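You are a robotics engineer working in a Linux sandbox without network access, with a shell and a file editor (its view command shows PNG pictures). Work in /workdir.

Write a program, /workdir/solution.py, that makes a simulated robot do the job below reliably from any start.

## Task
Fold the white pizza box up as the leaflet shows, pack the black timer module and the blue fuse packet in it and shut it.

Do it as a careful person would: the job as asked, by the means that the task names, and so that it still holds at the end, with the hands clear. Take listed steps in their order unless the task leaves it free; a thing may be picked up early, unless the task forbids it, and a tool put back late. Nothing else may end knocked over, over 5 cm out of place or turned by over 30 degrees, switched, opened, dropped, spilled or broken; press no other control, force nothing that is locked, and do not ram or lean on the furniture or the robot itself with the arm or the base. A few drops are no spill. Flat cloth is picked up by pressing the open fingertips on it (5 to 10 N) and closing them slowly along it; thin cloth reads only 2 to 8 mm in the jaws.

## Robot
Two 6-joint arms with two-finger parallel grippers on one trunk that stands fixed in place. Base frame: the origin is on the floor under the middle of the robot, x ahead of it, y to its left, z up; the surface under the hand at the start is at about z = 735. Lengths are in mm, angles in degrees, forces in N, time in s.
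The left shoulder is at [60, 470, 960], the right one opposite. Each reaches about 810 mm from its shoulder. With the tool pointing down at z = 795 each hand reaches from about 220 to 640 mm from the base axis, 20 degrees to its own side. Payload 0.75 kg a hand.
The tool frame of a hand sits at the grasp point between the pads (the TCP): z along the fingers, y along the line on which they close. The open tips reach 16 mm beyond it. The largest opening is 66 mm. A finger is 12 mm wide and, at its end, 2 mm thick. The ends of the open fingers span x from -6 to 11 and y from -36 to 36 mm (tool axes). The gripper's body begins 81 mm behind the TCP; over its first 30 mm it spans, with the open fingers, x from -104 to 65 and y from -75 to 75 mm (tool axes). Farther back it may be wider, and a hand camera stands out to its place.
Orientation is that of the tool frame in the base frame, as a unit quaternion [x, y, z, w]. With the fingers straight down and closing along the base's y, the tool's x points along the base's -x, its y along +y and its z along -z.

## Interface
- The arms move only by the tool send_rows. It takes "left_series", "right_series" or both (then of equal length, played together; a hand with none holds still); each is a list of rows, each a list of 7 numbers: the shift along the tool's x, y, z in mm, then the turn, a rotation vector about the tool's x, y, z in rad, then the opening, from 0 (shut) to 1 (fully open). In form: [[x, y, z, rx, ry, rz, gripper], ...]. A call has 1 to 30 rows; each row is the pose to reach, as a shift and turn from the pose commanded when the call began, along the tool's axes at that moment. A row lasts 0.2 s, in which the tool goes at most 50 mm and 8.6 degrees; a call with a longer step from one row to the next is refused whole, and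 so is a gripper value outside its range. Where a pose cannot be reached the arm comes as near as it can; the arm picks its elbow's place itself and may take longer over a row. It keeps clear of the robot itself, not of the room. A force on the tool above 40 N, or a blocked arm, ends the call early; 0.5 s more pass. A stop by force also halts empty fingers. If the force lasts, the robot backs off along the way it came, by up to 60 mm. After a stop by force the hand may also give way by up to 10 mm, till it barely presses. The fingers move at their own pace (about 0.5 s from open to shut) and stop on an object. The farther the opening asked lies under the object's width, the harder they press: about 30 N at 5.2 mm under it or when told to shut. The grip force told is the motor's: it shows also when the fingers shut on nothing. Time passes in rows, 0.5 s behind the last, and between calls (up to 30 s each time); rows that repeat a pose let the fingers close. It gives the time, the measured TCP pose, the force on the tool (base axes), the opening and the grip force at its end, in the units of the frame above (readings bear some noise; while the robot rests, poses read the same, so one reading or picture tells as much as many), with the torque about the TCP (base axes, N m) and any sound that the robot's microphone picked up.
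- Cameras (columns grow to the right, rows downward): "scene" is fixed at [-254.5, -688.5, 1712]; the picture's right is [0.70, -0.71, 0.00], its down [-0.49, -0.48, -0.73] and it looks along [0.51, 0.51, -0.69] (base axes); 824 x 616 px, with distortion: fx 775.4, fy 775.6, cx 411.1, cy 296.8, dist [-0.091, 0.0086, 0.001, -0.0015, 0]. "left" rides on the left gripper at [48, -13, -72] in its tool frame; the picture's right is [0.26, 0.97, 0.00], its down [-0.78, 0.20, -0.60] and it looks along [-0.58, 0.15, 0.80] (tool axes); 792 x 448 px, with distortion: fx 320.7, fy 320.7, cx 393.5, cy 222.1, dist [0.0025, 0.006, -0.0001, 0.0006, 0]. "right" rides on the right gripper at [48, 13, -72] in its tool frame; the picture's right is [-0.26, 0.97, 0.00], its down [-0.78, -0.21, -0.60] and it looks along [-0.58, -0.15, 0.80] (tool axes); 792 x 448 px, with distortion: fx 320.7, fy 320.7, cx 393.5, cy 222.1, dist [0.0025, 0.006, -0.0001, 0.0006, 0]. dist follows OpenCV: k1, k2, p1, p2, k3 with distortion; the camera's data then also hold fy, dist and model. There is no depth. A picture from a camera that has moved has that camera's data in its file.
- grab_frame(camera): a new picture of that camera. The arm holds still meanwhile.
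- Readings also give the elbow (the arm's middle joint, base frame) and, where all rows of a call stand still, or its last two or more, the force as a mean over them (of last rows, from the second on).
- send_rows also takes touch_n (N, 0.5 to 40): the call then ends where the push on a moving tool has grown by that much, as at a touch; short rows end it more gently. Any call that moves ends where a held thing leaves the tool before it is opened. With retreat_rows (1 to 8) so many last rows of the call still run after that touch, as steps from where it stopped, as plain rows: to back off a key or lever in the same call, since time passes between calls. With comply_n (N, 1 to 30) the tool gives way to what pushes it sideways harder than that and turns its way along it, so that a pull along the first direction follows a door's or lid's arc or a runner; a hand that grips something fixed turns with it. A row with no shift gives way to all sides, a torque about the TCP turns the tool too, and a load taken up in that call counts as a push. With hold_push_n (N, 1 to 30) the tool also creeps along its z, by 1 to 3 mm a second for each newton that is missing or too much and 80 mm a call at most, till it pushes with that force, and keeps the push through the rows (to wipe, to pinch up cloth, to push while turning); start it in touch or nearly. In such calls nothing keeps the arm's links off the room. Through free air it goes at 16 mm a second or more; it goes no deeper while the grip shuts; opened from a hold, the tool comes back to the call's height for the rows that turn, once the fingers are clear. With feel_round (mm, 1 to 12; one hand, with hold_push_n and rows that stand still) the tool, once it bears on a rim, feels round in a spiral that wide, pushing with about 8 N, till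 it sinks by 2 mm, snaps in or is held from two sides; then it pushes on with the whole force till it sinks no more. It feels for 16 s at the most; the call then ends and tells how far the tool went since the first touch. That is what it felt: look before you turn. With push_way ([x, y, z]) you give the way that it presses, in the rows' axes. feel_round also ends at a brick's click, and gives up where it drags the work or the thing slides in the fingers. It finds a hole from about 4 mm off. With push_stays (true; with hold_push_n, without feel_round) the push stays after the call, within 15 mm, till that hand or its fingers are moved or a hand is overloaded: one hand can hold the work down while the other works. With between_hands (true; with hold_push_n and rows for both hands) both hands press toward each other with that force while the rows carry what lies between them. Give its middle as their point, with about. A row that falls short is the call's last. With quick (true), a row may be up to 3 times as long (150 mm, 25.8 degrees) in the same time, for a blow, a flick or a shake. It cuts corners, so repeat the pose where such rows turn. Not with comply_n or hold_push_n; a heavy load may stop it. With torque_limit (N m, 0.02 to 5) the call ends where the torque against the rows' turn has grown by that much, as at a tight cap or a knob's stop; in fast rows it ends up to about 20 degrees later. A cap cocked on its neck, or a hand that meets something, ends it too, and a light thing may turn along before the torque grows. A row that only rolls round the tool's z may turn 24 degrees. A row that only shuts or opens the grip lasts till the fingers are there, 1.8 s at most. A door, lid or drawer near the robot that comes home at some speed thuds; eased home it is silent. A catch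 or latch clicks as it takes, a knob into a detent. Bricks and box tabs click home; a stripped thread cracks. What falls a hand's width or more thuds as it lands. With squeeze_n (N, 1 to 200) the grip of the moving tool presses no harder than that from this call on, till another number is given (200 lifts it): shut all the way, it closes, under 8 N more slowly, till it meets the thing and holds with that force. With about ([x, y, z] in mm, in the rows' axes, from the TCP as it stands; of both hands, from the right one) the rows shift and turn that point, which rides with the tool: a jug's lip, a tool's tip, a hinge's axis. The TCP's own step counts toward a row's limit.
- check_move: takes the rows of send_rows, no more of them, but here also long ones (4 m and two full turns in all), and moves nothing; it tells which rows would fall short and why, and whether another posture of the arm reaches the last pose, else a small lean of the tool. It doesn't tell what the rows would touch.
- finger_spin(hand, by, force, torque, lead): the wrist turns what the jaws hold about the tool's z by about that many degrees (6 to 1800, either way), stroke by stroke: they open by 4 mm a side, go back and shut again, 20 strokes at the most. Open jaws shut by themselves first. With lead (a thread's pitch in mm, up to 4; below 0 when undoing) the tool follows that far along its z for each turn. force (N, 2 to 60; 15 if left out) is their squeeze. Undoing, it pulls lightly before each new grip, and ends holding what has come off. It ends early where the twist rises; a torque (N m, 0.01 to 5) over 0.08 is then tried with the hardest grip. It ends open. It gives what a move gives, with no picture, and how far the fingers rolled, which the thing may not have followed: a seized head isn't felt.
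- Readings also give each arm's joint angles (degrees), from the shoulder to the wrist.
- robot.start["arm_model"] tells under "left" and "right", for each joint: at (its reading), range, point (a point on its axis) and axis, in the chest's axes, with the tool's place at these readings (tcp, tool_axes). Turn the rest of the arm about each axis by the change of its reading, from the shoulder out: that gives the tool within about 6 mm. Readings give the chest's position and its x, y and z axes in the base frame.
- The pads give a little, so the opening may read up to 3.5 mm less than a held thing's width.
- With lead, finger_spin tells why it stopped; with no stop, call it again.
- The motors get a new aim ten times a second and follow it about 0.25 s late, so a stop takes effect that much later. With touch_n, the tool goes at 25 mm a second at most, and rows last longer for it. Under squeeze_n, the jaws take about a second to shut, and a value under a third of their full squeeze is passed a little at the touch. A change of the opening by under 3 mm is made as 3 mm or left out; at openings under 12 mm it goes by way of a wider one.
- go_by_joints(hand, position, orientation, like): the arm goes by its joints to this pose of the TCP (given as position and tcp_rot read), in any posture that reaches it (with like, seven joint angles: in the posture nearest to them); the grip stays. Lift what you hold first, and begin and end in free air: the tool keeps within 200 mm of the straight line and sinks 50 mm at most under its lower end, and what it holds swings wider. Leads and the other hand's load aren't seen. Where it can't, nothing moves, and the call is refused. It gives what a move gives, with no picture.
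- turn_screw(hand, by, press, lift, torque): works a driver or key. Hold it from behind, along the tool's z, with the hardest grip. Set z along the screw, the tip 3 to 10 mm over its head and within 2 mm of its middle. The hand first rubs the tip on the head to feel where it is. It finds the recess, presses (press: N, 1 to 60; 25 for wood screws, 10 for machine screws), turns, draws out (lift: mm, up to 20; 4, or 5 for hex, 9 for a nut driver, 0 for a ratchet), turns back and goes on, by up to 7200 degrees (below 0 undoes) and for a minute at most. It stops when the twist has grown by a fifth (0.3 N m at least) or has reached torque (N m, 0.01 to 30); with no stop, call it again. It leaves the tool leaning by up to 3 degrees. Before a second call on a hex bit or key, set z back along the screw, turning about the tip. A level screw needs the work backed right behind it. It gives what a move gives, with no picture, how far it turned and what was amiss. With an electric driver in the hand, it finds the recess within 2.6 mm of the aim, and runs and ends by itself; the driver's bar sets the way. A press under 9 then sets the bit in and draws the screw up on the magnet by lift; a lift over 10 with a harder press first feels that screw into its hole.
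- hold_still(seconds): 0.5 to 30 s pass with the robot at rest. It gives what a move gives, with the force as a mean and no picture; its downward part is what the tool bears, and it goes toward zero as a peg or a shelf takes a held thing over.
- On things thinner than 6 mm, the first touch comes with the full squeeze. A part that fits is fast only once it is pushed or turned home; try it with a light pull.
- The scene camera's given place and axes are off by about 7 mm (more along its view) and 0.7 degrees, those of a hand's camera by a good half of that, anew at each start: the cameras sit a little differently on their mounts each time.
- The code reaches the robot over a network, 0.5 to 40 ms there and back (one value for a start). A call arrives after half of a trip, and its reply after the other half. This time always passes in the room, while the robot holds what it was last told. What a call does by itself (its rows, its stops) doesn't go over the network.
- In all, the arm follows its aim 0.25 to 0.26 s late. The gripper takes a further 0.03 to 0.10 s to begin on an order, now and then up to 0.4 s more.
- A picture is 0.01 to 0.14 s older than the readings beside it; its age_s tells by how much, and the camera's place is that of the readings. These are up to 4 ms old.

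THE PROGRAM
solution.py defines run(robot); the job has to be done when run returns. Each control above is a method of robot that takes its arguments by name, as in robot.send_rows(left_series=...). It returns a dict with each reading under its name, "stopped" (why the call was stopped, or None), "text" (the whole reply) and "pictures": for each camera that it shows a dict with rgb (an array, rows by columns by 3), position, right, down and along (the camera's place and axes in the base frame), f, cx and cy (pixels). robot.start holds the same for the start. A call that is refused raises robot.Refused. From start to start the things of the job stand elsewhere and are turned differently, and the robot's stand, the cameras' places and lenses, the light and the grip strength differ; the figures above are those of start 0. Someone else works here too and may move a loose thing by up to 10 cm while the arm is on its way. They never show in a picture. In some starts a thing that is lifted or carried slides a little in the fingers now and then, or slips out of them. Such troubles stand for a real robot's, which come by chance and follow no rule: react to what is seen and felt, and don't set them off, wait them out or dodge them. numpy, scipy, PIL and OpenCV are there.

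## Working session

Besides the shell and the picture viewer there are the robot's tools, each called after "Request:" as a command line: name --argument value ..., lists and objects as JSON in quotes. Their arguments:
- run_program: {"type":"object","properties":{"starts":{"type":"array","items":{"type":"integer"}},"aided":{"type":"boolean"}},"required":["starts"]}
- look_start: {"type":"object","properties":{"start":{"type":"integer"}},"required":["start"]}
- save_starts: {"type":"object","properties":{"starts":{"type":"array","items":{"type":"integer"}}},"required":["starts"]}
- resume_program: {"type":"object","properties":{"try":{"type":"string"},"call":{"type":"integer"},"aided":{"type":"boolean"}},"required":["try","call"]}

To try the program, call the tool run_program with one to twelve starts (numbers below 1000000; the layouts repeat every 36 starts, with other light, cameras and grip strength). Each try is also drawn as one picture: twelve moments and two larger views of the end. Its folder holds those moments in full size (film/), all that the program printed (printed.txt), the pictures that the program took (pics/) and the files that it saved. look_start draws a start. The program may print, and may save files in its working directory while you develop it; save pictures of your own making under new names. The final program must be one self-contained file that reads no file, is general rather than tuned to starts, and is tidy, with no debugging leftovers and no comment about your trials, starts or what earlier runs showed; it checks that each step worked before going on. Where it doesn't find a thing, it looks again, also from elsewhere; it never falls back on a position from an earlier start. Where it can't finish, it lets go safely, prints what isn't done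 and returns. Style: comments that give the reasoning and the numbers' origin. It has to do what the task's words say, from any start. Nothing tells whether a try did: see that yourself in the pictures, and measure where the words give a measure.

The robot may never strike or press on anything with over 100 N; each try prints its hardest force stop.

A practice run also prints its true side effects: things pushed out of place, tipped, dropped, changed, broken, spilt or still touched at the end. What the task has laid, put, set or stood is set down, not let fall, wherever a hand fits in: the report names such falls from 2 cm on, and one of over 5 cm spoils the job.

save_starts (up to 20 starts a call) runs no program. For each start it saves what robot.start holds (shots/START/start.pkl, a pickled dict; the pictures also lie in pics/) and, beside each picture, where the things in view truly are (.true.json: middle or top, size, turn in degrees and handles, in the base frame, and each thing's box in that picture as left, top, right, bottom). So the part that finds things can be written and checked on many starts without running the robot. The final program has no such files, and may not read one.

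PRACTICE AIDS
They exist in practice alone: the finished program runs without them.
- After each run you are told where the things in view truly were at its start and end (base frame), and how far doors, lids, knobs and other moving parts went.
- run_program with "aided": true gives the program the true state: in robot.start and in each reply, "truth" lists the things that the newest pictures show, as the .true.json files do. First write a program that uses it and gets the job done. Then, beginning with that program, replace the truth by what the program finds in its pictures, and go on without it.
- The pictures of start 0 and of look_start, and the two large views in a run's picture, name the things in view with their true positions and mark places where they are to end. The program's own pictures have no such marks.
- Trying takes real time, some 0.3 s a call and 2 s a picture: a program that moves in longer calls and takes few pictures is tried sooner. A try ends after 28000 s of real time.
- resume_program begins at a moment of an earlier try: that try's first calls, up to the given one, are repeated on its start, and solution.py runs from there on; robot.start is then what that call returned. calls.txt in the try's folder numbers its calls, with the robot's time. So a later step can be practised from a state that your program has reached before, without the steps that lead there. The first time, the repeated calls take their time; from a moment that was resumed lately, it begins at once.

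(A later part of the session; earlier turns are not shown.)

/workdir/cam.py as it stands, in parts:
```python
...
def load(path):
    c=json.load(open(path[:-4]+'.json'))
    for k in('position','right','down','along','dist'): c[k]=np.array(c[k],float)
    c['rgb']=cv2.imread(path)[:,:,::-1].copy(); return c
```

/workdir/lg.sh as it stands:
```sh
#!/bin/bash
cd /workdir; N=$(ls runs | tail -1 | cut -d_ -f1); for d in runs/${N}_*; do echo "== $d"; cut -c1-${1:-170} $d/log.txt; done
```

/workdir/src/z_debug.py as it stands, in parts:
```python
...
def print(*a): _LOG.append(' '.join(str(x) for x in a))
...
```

```bash
cd /workdir && cat src/d_ops.py
```

```text
class Job:
    def __init__(self, robot):
        self.bot = Bot(robot); self.L, self.R = self.bot.left, self.bot.right
        self.box = None; self.edge = 250.

    def outward(self, arm, point): return unit((point - SHOULDER[arm.hand]) * [1, 1, 0])

    def pressing_pose(self, arm, points, avoid, cards, tilts=(20, 30, 40), fan=(-90, -60, -30, 0, 30, 60, 90)):
        """The way to lean the shut hand on these points that best keeps clear of the rest."""
        best = (-1e9, None, None); out = self.outward(arm, points[0])
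        for tilt in tilts:
            for az in fan:
                way = Rz(az) @ out
                for roll in (0, -45, 45, -90, 90):
                    R = leaning(way, tilt, np.cross(Z, way)) @ Rz(roll); at = low_corner(R); clear = 30.
                    for point, others, card in zip(points, avoid, cards):
                        p = point - R @ at; q, margin = arm.fit(p, R); S = arm.spheres((p, R), 0)
                        clear = min(clear, margin + 15, abs(q[4]) + 10, room_gap(S) + 10, gap(S, others), gap(S, card) + 10)
                    score = clear - abs(az) / 20 - abs(roll) / 30 - abs(tilt - 25) / 8
                    if score > best[0]: best = score, R, clear
        return best[1], best[2]

    def press(self, arm, point, R, force):
        at = low_corner(R)
        return arm.path().over(point + Z * 10, R, at, grip=0).to(point, load=-Z * force, n=4)

    def park(self, arm):
        s = -SIGN[arm.hand]; p = np.array([330., 330 * s, TABLE + 130]); out = self.outward(arm, p)
        return arm.path().over(p, leaning(out, 5, np.cross(Z, out)))

    GRABS = [('lid', 0, 165), ('lid', -60, 185), ('lid', 60, 185), ('back', -65, 83), ('back', 65, 83), ('side-', -113, 0), ('side+', 113, 0),
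             ('front', 0, -85), ('front', -65, -85), ('front', 65, -85), ('base', 0, -15), ('base', -40, 0), ('base', 40, 0)]
    def slide(self, goal, tol=8.):
        goal = np.array(goal, float)
        for _ in range(8):
            box = self.see(); move = goal - box.place; move[2] = (move[2] + 180) % 360 - 180
            if np.hypot(*move[:2]) < tol and abs(move[2]) < tol / 2: return
            best = None
            for part in (1, .7, .45, .25):
                boxes = [box.copy(box.place + move * part * t) for t in (0, .5, 1)]
                tracks = [np.array([b.at(u, v, CARD) for b in boxes]) for n, u, v in self.GRABS if abs(box.angle[n]) < 25]
                tracks = [t for t in tracks if t[:, 0].min() > self.edge + 15]
                ok = {a: [t for t in tracks if np.linalg.norm((t - SHOULDER[a.hand])[:, :2], axis=1).max() < 670] for a in (self.L, self.R)}
                pairs = [(min(np.linalg.norm(a[0] - b[0]), 260) + (a - b)[:, 1].min(), a, b) for a in ok[self.L] for b in ok[self.R] if (a - b)[:, 1].min() > 110]
                if pairs: best = max(pairs, key=lambda p: p[0]); break
            cards = [b.standing() for b in boxes]; none = [np.zeros((0, 4))] * 3
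            RL, cl = self.pressing_pose(self.L, best[1], none, cards, fan=(-30, 0, 30))
            RR, cr = self.pressing_pose(self.R, best[2], [self.L.spheres((p - RL @ TIP, RL), 0) for p in best[1]], cards, fan=(-30, 0, 30))
            print('slide', move, part, box.local(best[1][0]), box.local(best[2][0]), round(cl), round(cr))
            N = 9
            self.press(self.L, best[1][0], RL, N).play(self.press(self.R, best[2][0], RR, N))
            n = int(max(np.linalg.norm(t[2] - t[0]) for t in best[1:]) / 8) + 2; paths = []
            for arm, R, track in ((self.L, RL, best[1]), (self.R, RR, best[2])):
                spot = box.local(track[0]); path = arm.path(); last = track[0]
                for t in np.arange(1, n + 1) / n:
                    p = box.copy(box.place + move * part * t).at(*spot); d = p - last; last = p
                    path.add(p, R, low_corner(R), load=-Z * N + d / max(np.linalg.norm(d), 2) * N * .35)
                paths.append(path.to(load=-Z * N, n=1).to(n=2).by(Z * 40))
            paths[0].play(paths[1])

    def log(self, s, arm, f):
        box = self.box; self.see(arm); print(' ', s, box.local(arm.point(f)), box.local(box.at(0, 0) + arm.force), self.bot.other(arm).force, angles()); self.box = box

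    def best_way(self, arm, ways, score=False):
        """Of several ways to do a stroke (each a list of path entries), the one with the most room."""
        def room(way):
            worst = 25.; q = None
            for point, R, at, grip, *_ in way:
                q, margin = arm.fit(point - R @ at, R, q)
                worst = min(worst, margin + 5, abs(q[4]) - 5, room_gap(arm.spheres((point - R @ at, R), grip * 66)) + 8, (175 - abs(q[5])) / 3)
            return worst
        scores = {k: room(w) - cost for k, (cost, w) in ways.items()}
        key = max(scores, key=scores.get); print('  way', arm.hand, key, round(scores[key]))
        return (key, np.vstack([arm.spheres((p - R @ at, R), g * 66) for p, R, at, g, *_ in ways[key][1]]), scores[key])[:2 + score]

    def hold_down(self, arm, spots, avoid, cards, force=14):
        best = max(((*self.pressing_pose(arm, [p], [avoid], [cards]), p) for p in spots), key=lambda o: min(o[1], 20))
        print('  hold', arm.hand, self.box.local(best[2]), round(best[1]), best[0][:, 2])
        return self.press(arm, best[2], best[0], force)

    def scoop(self, edge, d, slope, tilt, sign, skew, under):
        """Outer finger of the open hand on a free edge's lower corner, its tip `under` mm past it."""
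        R = leaning(-d, tilt, sign * d) @ Ry(skew); down = -d * sind(tilt + 5) - Z * cosd(tilt + 5)
        corner = edge - (Z * cosd(slope) - d * sind(slope)) * CARD / 2
        return corner + down * np.clip((corner[2] - TABLE - 2 - abs(skew) / 12) / -down[2], 0, under), R, finger(sign), 1.

    SKEWS = (0, -15, 15, -30, 30)
    def lift_rest(self, name, far, arm, top=48.):
        """Press a panel flat and raise the far edge of the blank, which bends the panel's crease."""
        holder = self.bot.other(arm); flat = self.box.angle[far] < 7
        def pose(a, sign, skew):
            box = self.box.copy(**{name: 0}); H, d, _ = box.crease(name); d = -d
            G, _, depth = box.crease(far); slope = a * 1.2 + box.angle[far]; r = d * cosd(a) + Z * sind(a)
            edge = H + r * ((G - H) @ d) + (d * cosd(slope) + Z * sind(slope)) * depth
            if flat: return (*self.scoop(edge, d, slope, 8 + a * .3, sign, 0, 0), -r * 7 + Z * .3)
            return (*self.scoop(edge, d, slope, 26, sign, skew, 12 + a / 6), np.zeros(3))
        way, S = self.best_way(arm, {(s, k): (abs(k) / 5, [pose(a, s, k) for a in (0, top / 2, top)]) for s in (1, -1) for k in self.SKEWS[:1 if flat else 5]})
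        H, d, _ = self.box.crease(name); d = -d; along = np.cross(Z, d)
        raised = np.array([[*(H + along * v + (d * cosd(top) + Z * sind(top)) * r), 3] for v in range(-150, 250, 25) for r in range(10, 200, 20)])
        tip, R, f, _, load = pose(0, *way)
        self.hold_down(holder, [H - d * 20 + Z * 1.5], S, raised).play(arm.path().over(tip + d * (6 if flat else 18) + Z * 40, R, f, grip=1))
        self.see(arm); tip, R, f, _, load = pose(0, *way)
        arm.path().to(tip + (d * 5 + Z * 10 if flat else d * 16 + Z), R, f).play(); arm.settle(f)
        if flat:
            arm.path().to(tip + d * 4, at=f, load=-Z * 1.5, n=3).wait(1).to(tip, load=load - Z, n=4).play()
            for a in (.2, .6, 1.2): arm.path().add(*pose(a, *way)).play()
            path = arm.path()
        else: path = arm.path().to(tip, at=f, n=3)
        for a in (2, 3, 4.5, 6, 8, 10, *np.arange(12.5, top + 1, 2.5)): path.add(*pose(a, *way))
        path.play(); self.log(f'top {self.box.local(pose(top, *way)[0])}', arm, f)
        path = arm.path()
        for a in np.arange(top - 5, 8, -5): path.add(*pose(a, *way)[:4], pose(a, *way)[4] * np.interp(a, [15, 30], [0, .5]))
        path.by(d * 22).by(Z * 30).play(); holder.path().to(n=2).by(Z * 40).play()

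    def fold(self, name, arm, spots, top=170., dwell=1., stiff=1.):
        holder = self.bot.other(arm); a0 = self.box.angle[name]
        def pose(a, sign, skew):
            H, d, depth = self.box.crease(name)
            r, n = d * cosd(a) + Z * sind(a), Z * cosd(a) - d * sind(a)
            tip, R, f, grip = self.scoop(H + r * depth, d, a, np.interp(a, [20, 90, 172], [26, 6, 28]), sign, skew, 11)
            if a > 85: tip = H + r * (depth - 11) - n * CARD / 2
            return tip, R, f, grip, n * stiff * np.interp(a - a0, [0, 20, 160], [0, 2, 4])
        way, S = self.best_way(arm, {(s, k): (abs(k) / 5, [pose(a, s, k) for a in (a0, 60, 90, top)]) for s in (1, -1) for k in self.SKEWS})
        d = self.box.crease(name)[1]; tip, R, f, _, _ = pose(a0, *way)
        cards = np.vstack([self.box.standing(), self.box.copy(**{name: 90}).standing()])
        self.hold_down(holder, [self.box.at(*s, CARD) for s in spots], S, cards).play(arm.path().over(tip + d * 20 + Z * 30, R, f, grip=1))
        self.see(arm); a0 = self.box.angle[name]; tip, R, f, _, _ = pose(a0, *way)
        arm.path().to(tip + d * 16 + Z, R, f).play(); arm.settle(f)
        path = arm.path().to(tip, at=f, n=3)
        for a in np.linspace(a0, top, int((top - a0) / 7) + 2)[1:]: path.add(*pose(a, *way))
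        path.play(); self.log(f'top {self.box.local(pose(top, *way)[0])}', arm, f)
        self.bot.hold(dwell); path = arm.path()
        for a in np.arange(top - 10, .6 * top - 12, -10): path.add(*pose(a, *way)[:4])
        path.by(Z * 55).play(holder.path().wait(len(path) - 2).to(n=2).by(Z * 70))

    def pinch_pose(self, box, name, spot, sign, lean, width=0.):
        """Fingers astride a standing panel, pointing at the table and leaning in the panel's plane."""
        Q, t = box.frames()[name]; n = Q[:, 2]
        return t + Q @ [*spot, 0], frame(-Z + n * n[2], n * sign) @ Ry(lean * sign), TIP, width / 66

    def fold_ear(self, name, arm, top=146., dwell=8.):
        s = 1 if name[-1] == '+' else -1; e = -1 if 'front' in name else 1; side = 'side' + name[-1]; holder = self.bot.other(arm)
        def pose(a, sign, lean, width=0., wall=76.):
            Q, t = self.box.copy(**{name: a, side: np.interp(a, [0, 40], [self.box.angle[side], wall])}).frames()[name]; point = t + Q @ [s * 115, e * 93, 0]; n = Q[:, 2]
            z = -s * Q[:, 0] + self.outward(arm, point) * np.tan(np.radians(lean))
            return point, frame(z - n * (n @ z), n * sign), TIP, width / 66
        way, S = self.best_way(arm, {(g, k): (k / 4, [pose(a, g, k) for a in np.linspace(0, top, 7)]) for g in (1, -1) for k in (0, 15, 28)})
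        tip, R, f, grip = pose(0, *way, 26)
        self.hold_down(holder, [self.box.at(u, v, CARD) for u in (0, -s * 50) for v in ((130, 180) if e < 0 else (-100, -135))], S, self.box.standing(), 9).play(arm.path().over(tip + Z * 35, R, f, grip))
        self.see(arm); a0 = self.box.angle[name]
        arm.path().to(*pose(a0, *way, 26), n=4).play(); arm.settle()
        arm.path().add(*pose(a0, *way)).wait(2).play(); path = arm.path()
        for a in np.linspace(a0, top, int((top - a0) / 7) + 2)[1:]: path.add(*pose(a, *way))
        path.play(); self.log(f'{self.box.local(pose(top, *way)[0])} {arm.width}', arm, TIP)
        self.bot.hold(dwell); path = arm.path()
        for a, wall in zip(np.linspace(top, .58 * top, 9), np.linspace(76, 84, 9)): path.add(*pose(a, *way, 0, wall))
        path.add(*pose(a, *way, 20, wall)).wait(2).by(Z * 55).play(holder.path().wait(len(path) - 2).to(n=2).by(Z * 70))

    def prebend(self, name, arm, handles, spots, top=42., dwell=3.):
        """Press a panel flat and tip the rest of the box up by a standing wall, which bends the panel's crease."""
        holder = self.bot.other(arm)
        def tipped(a):
            H, d, _ = self.box.crease(name); return H, turn(np.cross(Z, d), a)
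        def pose(a, handle, sign, lean, follow, width=0.):
            point, R, at, grip = self.pinch_pose(self.box, handle[0], handle[1:], sign, lean, width); H, T = tipped(a)
            if handle[0] == 'front': point = point + self.box.V * 3.4
            return H + T @ (point - H), tipped(a * follow)[1] @ R, at, grip
        way, S = self.best_way(arm, {(h, g, k, f): (abs(k) / 6 + 12 * (1 - f), [pose(a, h, g, k, f) for a in (0, top / 2, top)]) for h in handles for g in (1, -1) for k in (0, 15, -15, 30, -30) for f in (1, .6, .2)})
        H, T = tipped(top); cards = self.box.standing(); cards = np.vstack([cards, np.column_stack([H + (cards[:, :3] - H) @ T.T, cards[:, 3]])])
        tip, R, f, grip = pose(0, *way, 30)
        self.hold_down(holder, [self.box.at(*s, CARD) for s in spots], S, cards).play(arm.path().over(tip - R[:, 2] * 35, R, f, grip))
        self.see(arm)
        arm.path().to(*pose(0, *way, 30), n=4).play(); arm.settle()
        arm.path().add(*pose(0, *way)).wait(2).play(); path = arm.path()
        for a in np.linspace(0, top, 12)[1:]: path.add(*pose(a, *way), load=Z * 2)
        path.play(); self.log(f'{self.box.local(pose(top, *way)[0])} {arm.width}', arm, TIP)
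        self.bot.hold(dwell); path = arm.path()
        for a in np.linspace(top, .45 * top, 6): path.add(*pose(a, *way))
        path.play(); holder.path().to(n=2).by(Z * 60).play(); path = arm.path()
        for a in np.linspace(.45 * top, 0, 6): path.add(*pose(a, *way))
        path.add(*pose(0, *way, 28)).wait(2).by(-R[:, 2] * 45).play()

    def roll_front(self, arm):
        holder = self.bot.other(arm); a0 = self.box.angle['front']
        def pose(a, sign, skew):
            """a runs on past 90 by the curl of the two upper creases."""
            curl = max(a - 90, 0); V = self.box.V
            Q, t = self.box.copy(front=min(a, 90), top=curl / 2, inner=curl / 2).frames()['inner']; n = Q[:, 2]
            tilt = np.interp(a, [90, 180, 200, 225, 250], [35, 20, 8, -2, -3])
            tip = t + Q @ [20, -111.3 - 30, -CARD / 2]
            if a < 76: tip = t + Q @ [20, -152.3, -CARD / 2] + 11 * (V * sind(14) - Z * cosd(14))
            width = np.interp(a, [45, 90, 150, 180], [14, 66, 66, 46]) if a < 190 else (self.box.local(tip)[1] + 64) / cosd(tilt)
            load = n * np.interp(a, [a0, a0 + 25, 85, 100, 200, 250], [0, 2, 2.5, 6, 6, 6]) + V * np.interp(a, [190, 250], [0, 6])
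            return tip, leaning(V, tilt, sign * V) @ Ry(skew), finger(sign, width + (3 if a < 150 else 0)), width / 66, load
        way, S = self.best_way(arm, {(s, k): (abs(k) / 5, [pose(a, s, k) for a in (a0, 60, 90, 135, 180, 225, 270)]) for s in (1, -1) for k in self.SKEWS})
        tip, R, f, grip, _ = pose(a0, *way); V = self.box.V
        self.hold_down(holder, [self.box.at(u, 28, CARD) for u in (0, 20)], S, self.box.standing(), 16).play(arm.path().over(tip - V * 20 + Z * 30, R, f, grip))
        self.see(arm); a0 = self.box.angle['front']; tip, R, f, grip, _ = pose(a0, *way)
        arm.path().to(tip - V * 16, R, f).play(); arm.settle(f)
        path = arm.path().to(tip, at=f, n=3); lo = a0
        for hi in (170, 215, 245, 270):
            for a in np.linspace(lo, hi, int((hi - lo) / 6) + 2)[1:]: path.add(*pose(a, *way))
            path.play(); self.log(f'{hi} {self.box.local(pose(hi, *way)[0])} w{pose(hi, *way)[3] * 66:.0f}/{arm.width}', arm, pose(hi, *way)[2]); path = arm.path(); lo = hi
        path.add(*pose(270, *way)[:3], 0, pose(270, *way)[4]).wait(2).play(squeeze_n=16); self.log(f'shut {arm.width}', arm, TIP)
        U = self.box.U; spot = self.box.at(-72, -56, 49); S = arm.spheres()
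        Rs = [leaning(U, t, g * U) @ Ry(k) for t in (25, 35) for g in (1, -1) for k in (0, 10, -10)]
        sc = [min(gap(S, holder.spheres((spot - R @ TIP, R), 0)), holder.fit(spot - R @ TIP, R)[1], room_gap(holder.spheres((spot - R @ TIP, R), 0)), 20) for R in Rs]
        print(np.round(sc)); R = Rs[int(np.argmax(sc))]
        holder.path().to(n=2).by(Z * 70).over(self.box.at(-90, 40, 90), R).to(spot + Z * 25 - U * 20).to(spot + Z * 6).play(); holder.settle(); self.log('over', holder, TIP)
        for F in (5, 10, 15, 20, 25):
            holder.path().to(spot, load=-Z * F, n=2).wait(2).play(); self.log(f'press {F} {arm.width}', holder, TIP)
        holder.path().to(n=2).by(Z * 30 - U * 20).play()
        arm.path().to(grip=.45, n=3).by(Z * 60).play(); self.log(f'open', arm, TIP)

    def raise_lid(self, arm, top=90., dwell=10.):
        holder = self.bot.other(arm)
        def pose(a, s, sign, lean, follow, width=0.):
            name = 'wing' + '-+'[s > 0]; point, R, at, grip = self.pinch_pose(self.box.copy(back=0), name, (s * 105, 185), sign, lean, width)
            H = self.box.crease('back')[0]
            return H + turn(self.box.U, a) @ (point - H), turn(self.box.U, a * follow) @ R, at, grip
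        way, S = self.best_way(arm, {(s, g, k, f): (12 * (.6 - f), [pose(a, s, g, k, f) for a in (0, top / 2, top)]) for s in (1, -1) for g in (1, -1) for k in (15, 30, 45) for f in (.6, .4)})
        cards = np.vstack([self.box.standing(), self.box.copy(back=90).standing()])
        tip, R, f, grip = pose(0, *way, 26)
        self.hold_down(holder, [self.box.at(u, v, CARD) for u in (0, -30, 30) for v in (0, 15)], S, cards).play(arm.path().over(tip - R[:, 2] * 35, R, f, grip))
        self.see(arm)
        arm.path().to(*pose(0, *way, 26), n=4).play(); arm.settle()
        arm.path().add(*pose(0, *way)).wait(2).play(); path = arm.path()
        for a in np.linspace(0, top, 19)[1:]: path.add(*pose(a, *way))
        path.play(); self.log(f'{self.box.local(pose(top, *way)[0])} {arm.width}', arm, TIP)
        self.bot.hold(dwell); path = arm.path()
        for a in np.linspace(top, .55 * top, 8): path.add(*pose(a, *way))
        path.add(*pose(a, *way, 24)).wait(2).by(-pose(a, *way)[1][:, 2] * 50).play(holder.path().wait(len(path) - 2).to(n=2).by(Z * 70))

    def shut(self, arm):
        holder = self.bot.other(arm); a0 = self.box.angle['back'] + self.box.angle['lid'] * .7
        def pose(a, sign, skew):
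            V = self.box.V; Q, t = self.box.copy(back=min(a, 90), lid=max(a - 90, 0)).frames()['lid']; n = Q[:, 2]
            tip = t + Q @ [0, 205, -CARD / 2]
            if a < 76: tip = t + Q @ [0, 217.7, -CARD / 2] - 12 * (V * sind(14) + Z * cosd(14))
            R = leaning(-V, np.interp(a, [90, 180], [35, 20]), sign * V) @ Ry(skew)
            return tip, R, finger(-sign, 3) if a < 140 else TIP, 0., n * 2.5 - V * np.interp(a, [120, 160], [0, 1])
        way, S = self.best_way(arm, {(s, k): (abs(k) / 5, [pose(a, s, k) for a in (a0, 90, 135, 180)]) for s in (1, -1) for k in self.SKEWS})
        U = self.box.U; V = self.box.V; spot = self.box.at(-85, -25, 41); best = []
        S = np.vstack([arm.spheres((p - R @ at, R), 0) for p, R, at, *_ in [pose(a, *way) for a in (90, 120, 150)]])
        cards = np.vstack([self.box.copy(back=90, lid=a).standing(('side-', 'front', 'top', 'inner', 'front ear-')) for a in (0, 20, 40, 55)])
        for t in (35, 45):
            for az in (0, 20, 40):
                for roll in (0, 180):
                    w = Rz(az) @ U; R = leaning(w, t, np.cross(Z, w)) @ Rz(roll); p = spot - R @ low_corner(R); H = holder.spheres((p, R), 0)
                    best.append((min(gap(S, H), holder.fit(p, R)[1] + 10, room_gap(H) + 10, gap(H, cards) + 10, 20) - az / 10, R))
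        print([round(b[0]) for b in best]); RH = max(best, key=lambda b: b[0])[1]
        tip, R, f, grip, _ = pose(a0, *way)
        self.press(holder, spot, RH, 8).play(arm.path().over(tip + V * 25 + Z * 10, R, f, grip, 150))
        self.log('hold', holder, low_corner(RH))
        path = arm.path().to(tip, at=f, n=3); lo = a0
        for hi in (90, 120, 148, 162, 172, 180):
            for a in np.linspace(lo, hi, int((hi - lo) / 4) + 2)[1:]: path.add(*pose(a, *way))
            path.play(); self.log(f'{hi} {self.box.local(pose(hi, *way)[0])}', arm, pose(hi, *way)[2]); path = arm.path(); lo = hi
            if hi == 148: holder.path().to(n=2).by(Z * 15 - U * 5).by(-U * 40 + Z * 20).play()
        for F in (8, 16):
            arm.path().to(load=-Z * F - V * 2, n=2).wait(2).play(); self.log(f'press {F}', arm, TIP)
        self.bot.hold(10); arm.path().to(n=2).by(Z * 8, n=3).play(); self.log('8 up', arm, TIP)
        arm.path().by(Z * 25, n=5).play(); self.log('33 up', arm, TIP)
```

```bash
cd /workdir && ls runs | tail -15; ls runs/039*; ls runs/039*/pics runs/039*/film; ./lg.sh; cat runs/037*/log.txt | cut -c1-170; cat runs/038*/log.txt | cut -c1-170
```

```text
025_start33
026_start33
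027_start33
028_start33
029_start33
030_start33
031_start33
032_start33
033_start33
034_start33
035_start33
036_start33
037_start33
038_start33
039_start33
calls.txt
film
film.png
log.txt
pics
printed.txt
rec.pkl
solution.py
runs/039_start33/film:
00_439s.png
01_493s.png
02_551s.png
03_562s.png
04_575s.png
05_595s.png
06_606s.png
07_610s.png
08_615s.png
09_619s.png
10_633s.png
11_633s.png

runs/039_start33/pics:
415_scene.json
415_scene.png
418_left.json
418_left.png
419_scene.json
419_scene.png
420_right.json
420_right.png
421_scene.json
421_scene.png
423_left.json
423_left.png
424_scene.json
424_scene.png
429_left.json
429_left.png
430_scene.json
430_scene.png
433_left.json
433_left.png
434_scene.json
434_scene.png
436_scene.json
436_scene.png
438_right.json
438_right.png
439_scene.json
439_scene.png
441_left.json
441_left.png
442_scene.json
442_scene.png
444_left.json
444_left.png
445_scene.json
445_scene.png
447_left.json
447_left.png
448_scene.json
448_scene.png
451_left.json
451_left.png
452_scene.json
452_scene.png
454_left.json
454_left.png
455_scene.json
455_scene.png
457_left.json
457_left.png
458_scene.json
458_scene.png
460_left.json
460_left.png
461_scene.json
461_scene.png
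463_left.json
463_left.png
464_scene.json
464_scene.png
467_left.json
467_left.png
468_scene.json
468_scene.png
470_left.json
470_left.png
471_scene.json
471_scene.png
472_left.json
472_left.png
473_scene.json
473_scene.png
== runs/039_start33
#6 fr=89 to=82 in=96 fl=103 si-=90 be-=85 wi-=89 wi+=97 |[449.8 -24.4  17.3]
  way left (1, 1, 45, 0.4) -8
  hold right [30.  0.  3.] 13 [ 0.3  0.4 -0.9]
  [ 84.7  43.5 125. ] 2.4 [ 89.2  49.2 124.6] [-4.2 11.1  1.7] [-2.4 -2.3 22.5] #15 fr=89 to=82 in=96? ba=86 li=-2 fl=154 si-=90 be-=89 wi-=89 si+=89 fe+=90? be+=89 wi+=9
#19 fr=89 to=82 in=97 ba=40 fl=104 si-=90 be-=86 wi-=89 si+=89 fe+=90? be+=87 wi+=96 |[450.5 -22.9  18.1]
#21 fr=89 to=82 in=97 ba=40 fl=104 si-=90 be-=86 wi-=89 si+=89? fe+=90? be+=87? wi+=96 |[450.4 -23.   18. ]
  way left (-1, 30) 6
[-25, -25, -31, -27, -32, -20, -21, -16, -18, -12, -16, -1]
  hold [-86.5 -27.1  42.1] [-3.6 -2.9 17. ] [ 1.  -1.8  1.2] #24 fr=89 to=82 in=97 ba=40 fl=104 si-=91 be-=87 wi-=89 si+=89 fe+=90? be+=86 wi+=96 |[449.8 -23.6  17.8]
  90 [  0.  63. 145.] [ -2.9  60.7 146.5] [-1.3  5.1  0.5] [-1.6 -2.8 16.1] #27 fr=89 to=82 in=96 ba=87 li=6 fl=104 si-=92 be-=89 wi-=89 si+=89 fe+=90? be+=89 wi+=96 |[45
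  120 [ -0.   12.6 132.3] [ -1.8  12.1 132.2] [-0.4  7.   0.2] [-1.8 -2.4 16. ] #30 fr=89 to=82 in=96 ba=91 li=30 fl=104 si-=92 be-=90 wi-=89 si+=89 fe+=90? be+=90 wi+=96
  148 [ -0.  -22.8  99.1] [ -0.4 -23.7 102.5] [-1.7  7.5  6.8] [-0.7  0.  13.7] #33 fr=89 to=82 in=97 ba=91 li=55 fl=104 si-=91 be-=90 wi-=96 si+=89 fe+=90? be+=90? wi+=9
  162 [ -0.  -33.4  77.1] [ -2.  -35.2  80.9] [-2.2  9.9  6.2] [ 1.4 -2.7 -5.4] #37 fr=89 to=82 in=97 ba=91 li=69 fl=104 si-=92 be-=90 wi-=89 si+=89 fe+=90? be+=90? wi+=9
  172 [  0.  -37.6  60.1] [  1.1 -41.4  73.7] [ 0.9 14.  12.8] [ 1.2 -8.6 -9.6] #40 fr=89 to=82 in=97 ba=91 li=74 fl=103 si-=92 be-=90 wi-=89 si+=89 fe+=90? be+=90? wi+=9
  180 [ -0.  -38.8  46.2] [  5.8 -39.7  55.9] [ 1.  14.2 11.6] [ 0.2 -8.6 -9.1] #43 fr=89 to=82 in=97 ba=91 li=85 fl=103 si-=92 be-=90 wi-=89 si+=89 fe+=90? be+=90? wi+=9
  press 8 [  7.7 -36.6  48.1] [ 4.7  2.4 12.2] [-1.5 -6.3 -9.5] #46 fr=89 to=82 in=97 ba=90 li=90 fl=103 si-=92 be-=90 wi-=89 si+=89 fe+=90? be+=90? wi+=96? |[465.1 -28.1
  press 16 [  8.3 -33.9  42.2] [ 3.9 -1.  19.8] [-1.  -5.8 -9.5] #49 fr=89 to=82 in=97 ba=90 li=94 fl=104 si-=92 be-=90 wi-=89 si+=90 fe+=90? be+=90? wi+=96? |[464.7 -25.
  8 up [ 12.3 -34.3  55.2] [ 1.6  2.1 -2.1] [-1.5 -3.  -2.4] #53 fr=89 to=82 in=97 ba=87 li=88 fl=103 si-=92 be-=89 wi-=89 si+=90 fe+=90? be+=90? wi+=96? |[468.3 -26.1  1
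  33 up [  5.6 -37.2  80.9] [ 0.5 -0.9 -2. ] [ 0.8  0.5 -1.6] #56 fr=89 to=82 in=97 ba=85 li=75 fl=103 si-=92 be-=89 wi-=89 si+=90 fe+=90? be+=90? wi+=96? |[466.1 -35.9  
#58 fr=89 to=82 in=97 ba=85 li=75 fl=103 si-=92 be-=89 wi-=89 si+=90 fe+=90? be+=90? wi+=96? |[466.1 -35.9  13.7]
#6 fr=90 to=92 in=88 si-=90 fe-=90 si+=90 be+=86 |[397.4  45.1  -9.1]
  open [ 16.3 -58.6  70.4] [ 0.8  1.3 -1.6] [ 1.3 -3.8 -0.8] #10 fr=89 to=90 in=89 si-=90 fe-=90 si+=90 be+=86 |[397.5  45.1  -9.1]
#12 fr=89 to=90 in=89 si-=90 fe-=90? be-=86 si+=90? be+=86 |[397.4  45.   -9.1]
slide [ 52.6 -75.   29.1] 1 [ 60. 185.   3.] [ -0. -15.   3.] 30 23
slide [ 14.8 -16.3  11.7] 1 [ 60. 185.   3.] [ -0. -15.   3.] 30 23
slide [  8.2 -10.8   8.6] 1 [ 60. 185.   3.] [ -0. -15.   3.] 30 26
slide [ 1.6 -3.8  4.5] 1 [ 60. 185.   3.] [  0. -15.   3.] 30 29
slide [ 1.8 -3.4  4.2] 1 [ 60. 185.   3.] [ -0. -15.   3.] 30 29
#28 fr=89 to=90 in=89 si-=90 fe-=90 be-=86 si+=90 be+=86 |[448.5 -26.8  16.3]
  way right (('side-', -115, 35), 1, 30) -36
  hold left [  0. 238.   3.] 30 [ 0.1 -0.3 -0.9]
  [-91.7  97.7 141.2] 2.1 [-100.6   92.5  146.4] [  3.2   4.  -10.2] [-4.1  1.5 29.5] #37 fr=89 to=90 in=89 ba=-4 fl=26 si-=89 fe-=90 be-=86 si+=90 be+=86 |[423.4  16.1  
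#43 fr=89 to=90 in=89 fl=15 si-=90 fe-=90? be-=86 si+=90 be+=86 |[446.4 -23.9  17.1]
  way left (1, 15) 22
  hold right [-40. 130.   3.] 25 [ 0.6  0.3 -0.8]
  top [  0.  194.8   6.7] [  2.  195.3   7. ] [0.5 2.4 8.2] [-2.7 -7.3 23.3] #50 fr=89 to=90 in=89 fl=172 si-=90 fe-=90? be-=86 si+=90 be+=86 |[446.2 -23.8  16.9]
#54 fr=89 to=90 in=89 fl=104 si-=90 fe-=90? be-=86 si+=89 be+=86 |[446.2 -22.7  16.8]
#56 fr=89 to=90 in=89 fl=104 si-=90 fe-=90? be-=86 si+=89? be+=86? |[446.2 -22.8  16.7]
  way left (('flap', -55, 240), -1, 15) 19
  hold right [106. 170.   3.] -39 [ 0.4  0.5 -0.8]
  [key] 57 right hand o row 19 (row 19: joint 2 at its end (1 is at the shoulder); short by 13.0 mm and 4.0 degrees)
Traceback (most recent call last):
  File "solution.py", line 539, in run
    try: main(_Spy(robot))
         ~~~~^^^^^^^^^^^^^
  File "solution.py", line 551, in main
    J.prebend('wing+',L,[('flap',-55,240)],[(106,170)]);J.see(L);print(angles())
    ~~~~~~~~~^^^^^^^^^^^^^^^^^^^^^^^^^^^^^^^^^^^^^^^^^^
  File "solution.py", line 447, in prebend
    self.hold_down(holder, [self.box.at(*s, CARD) for s in spots], S, cards).play(arm.path().over(tip - R[:, 2] * 35, R, f, grip))
    ~~~~~~~~~~~~~~~~~~~~~~~~~~~~~~~~~~~~~~~~~~~~~~~~~~~~~~~~~~~~~~~~~~~~~~~~~~~~~^^^^^^^^^^^^^^^^^^^^^^^^^^^^^^^^^^^^^^^^^^^^^^^^^
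  File "solution.py", line 194, in play
    def play(self, *others, **opt): return self.arm.bot.play({p.arm: p for p in (self, *others) if len(p)}, **opt)
                                           ~~~~~~~~~~~~~~~~~^^^^^^^^^^^^^^^^^^^^^^^^^^^^^^^^^^^^^^^^^^^^^^^^^^^^^^
  File "solution.py", line 219, in play
    self.left.resync(); self.right.resync()
                        ~~~~~~~~~~~~~~~~~^^
  File "solution.py", line 128, in resync
    self.command(*chain(self.hand, self.last)[:2])
    ~~~~~~~~~~~~^^^^^^^^^^^^^^^^^^^^^^^^^^^^^^^^^^
  File "solution.py", line 131, in command
    self.bot.take(self.bot.robot.go_by_joints(hand=self.hand, position=self.cp.tolist(), orientation=Rot.from_matrix(self.cR).as_quat().tolist(), like=np.insert(self.q, 2
                  ~~~~~~~~~~~~~~~~~~~~~~~~~~~^^^^^^^^^^^^^^^^^^^^^^^^^^^^^^^^^^^^^^^^^^^^^^^^^^^^^^^^^^^^^^^^^^^^^^^^^^^^^^^^^^^^^^^^^^^^^^^^^^^^^^^^^^^^^^^^^^^^^^^^^^^^^
  File "solution.py", line 502, in g
    r=f(**kw);_tr(r)
Refused: it found no way there; nothing moved

#6 fr=89 to=90 in=89 fl=104 si-=90 fe-=90? be-=86 |[446.2 -22.8  16.7]
  way right (('front', -65, -84), 1, -15, 0.2) 13
  hold left [106. 170.   3.] 25 [-0.3 -0.4 -0.9]
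  [  6.6 -58.4 132.3] 10.0 [ -0.2 -58.5 126.5] [-9.5 -3.8 -4.9] [-2.9  0.5 22.5] #17 fr=89 to=86 in=94 ba=-6 li=11 fl=104 si-=90 fe-=90 be-=85 si+=89 be+=86 wi+=33 |[488.
#23 fr=89 to=84 in=95 fl=104 si-=90 fe-=90 be-=85 si+=89 be+=86 wi+=16 |[446.6 -23.8  16.4]
  way right (('front', 65, -84), -1, -30, 1) 11
  hold left [-106.  170.    3.] 30 [ 0.3  0.2 -0.9]
  [ -6.5 -58.4 132.3] 8.5 [ -6.4 -56.6 136.3] [0.7 0.4 1.2] [-2.7  3.  25.5] #33 fr=90 to=84 in=97 ba=-2 fl=104 si-=90 fe-=90? be-=85 wi-=49 si+=89 fe+=90 be+=86 wi+=16 |
#39 fr=89 to=82 in=96 fl=103 si-=90 fe-=90? be-=85 wi-=21 si+=89 fe+=90 be+=86 wi+=16 |[447.1 -25.   17.1]
  way left (1, -30) 17
  hold right [-20. 130.   3.] 24 [ 0.3  0.4 -0.9]
  top [ 65.8 173.   12.9] [ 67.  172.6  13.4] [-1.2  2.2  4.2] [-2.8 -6.  23.3] #47 fr=89 to=82 in=96 fl=103 si-=90 fe-=90? be-=85 wi-=21 si+=89 fe+=90? be+=86 wi+=161 |[
#51 fr=89 to=82 in=96 fl=103 si-=90 fe-=90? be-=85 wi-=21 si+=89 fe+=90? be+=86 wi+=97 |[448.4 -22.9  17.5]
  way right (1, -30) 3
  hold left [ 10. 150.   3.] 12 [-0.5 -0.5 -0.8]
  top [-65.8 173.   12.8] [-67.1 174.2  16.5] [2.2 5.5 1.6] [-4.3  6.4 24.3] #64 fr=89 to=82 in=96 fl=103 si-=90 fe-=90? be-=85 wi-=152 si+=89 fe+=90? be+=86 wi+=97 |[448
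#68 fr=89 to=82 in=96 fl=103 si-=90 fe-=90? be-=85 wi-=89 si+=89 fe+=90? be+=86 wi+=97 |[449.7 -24.4  17.3]
#70 fr=89 to=82 in=96 fl=103 si-=90 fe-=90? be-=85 wi-=89 si+=89? fe+=90? be+=86? wi+=97 |[449.8 -24.4  17.3]
```

View /workdir/start0/pics/000_scene.png

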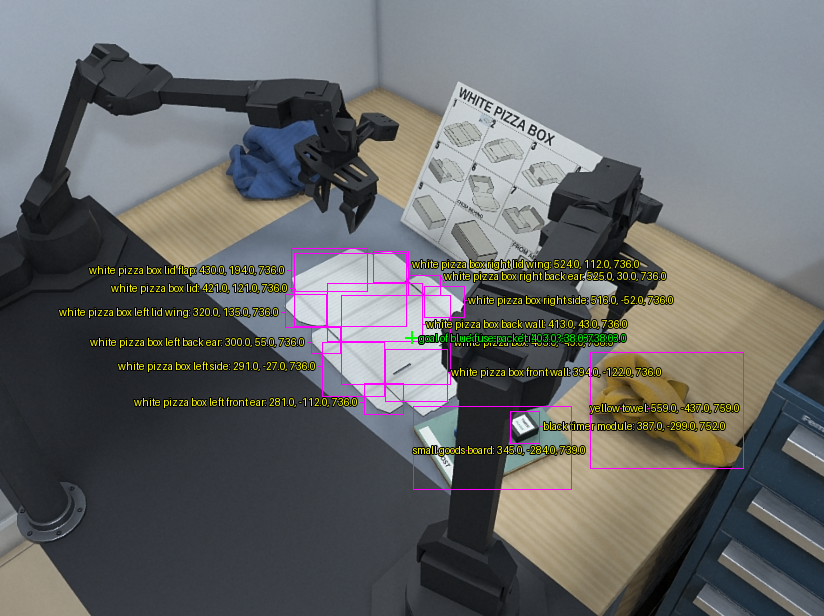

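View /workdir/runs/039_start33/film.png

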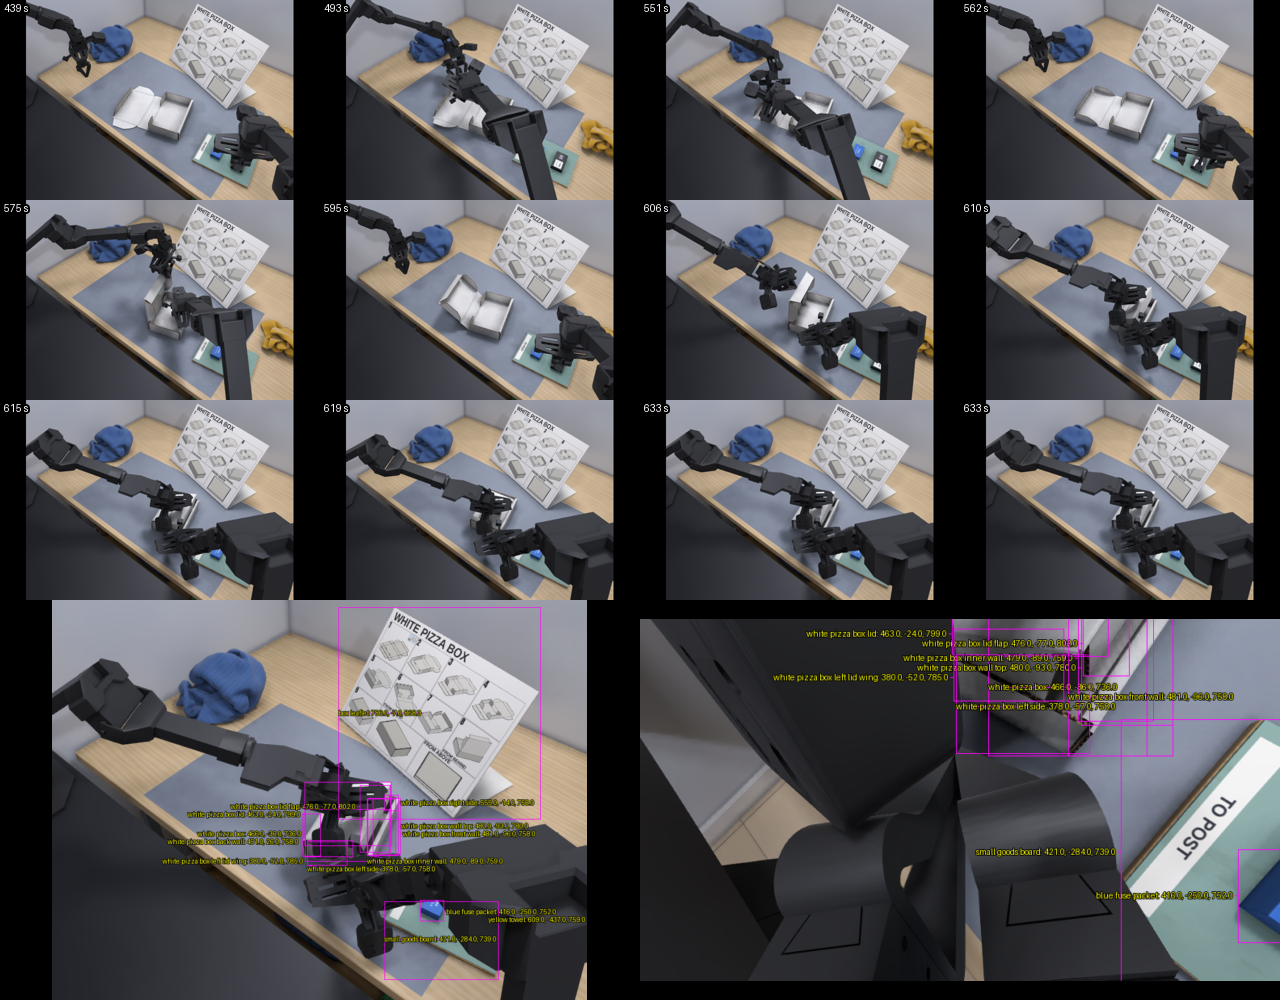

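```bash
cd /workdir && cat runs/039_start33/printed.txt | head -50; sed -n 275,300p runs/039_start33/calls.txt; python3 -c "
import json
for e in json.load(open('shots/33/pics/000_scene.true.json')): print(e)
" 2>&1 | cut -c1-300; ls shots/33 shots/33/pics
```

```text
275 396.5 s hold_still
276 398.2 s send_rows
277 399.8 s send_rows
278 402.7 s send_rows
279 402.8 s grab_frame
280 402.8 s grab_frame
281 408.9 s send_rows
282 408.9 s grab_frame
283 409.0 s grab_frame
284 409.9 s send_rows
285 415.7 s send_rows
286 415.7 s grab_frame
287 415.8 s grab_frame
288 431.4 s hold_still
289 434.7 s send_rows
290 434.7 s grab_frame
291 434.8 s grab_frame
292 438.9 s send_rows
293 438.9 s grab_frame
294 439.7 s go_by_joints
295 440.4 s go_by_joints
296 440.4 s grab_frame
297 440.5 s grab_frame
298 440.6 s grab_frame
299 440.6 s grab_frame
300 444.9 s send_rows
time_s
things
shots/33:
pics
start.pkl

shots/33/pics:
000_left.json
000_left.png
000_left.true.json
000_right.json
000_right.png
000_right.true.json
000_scene.json
000_scene.png
000_scene.true.json
```

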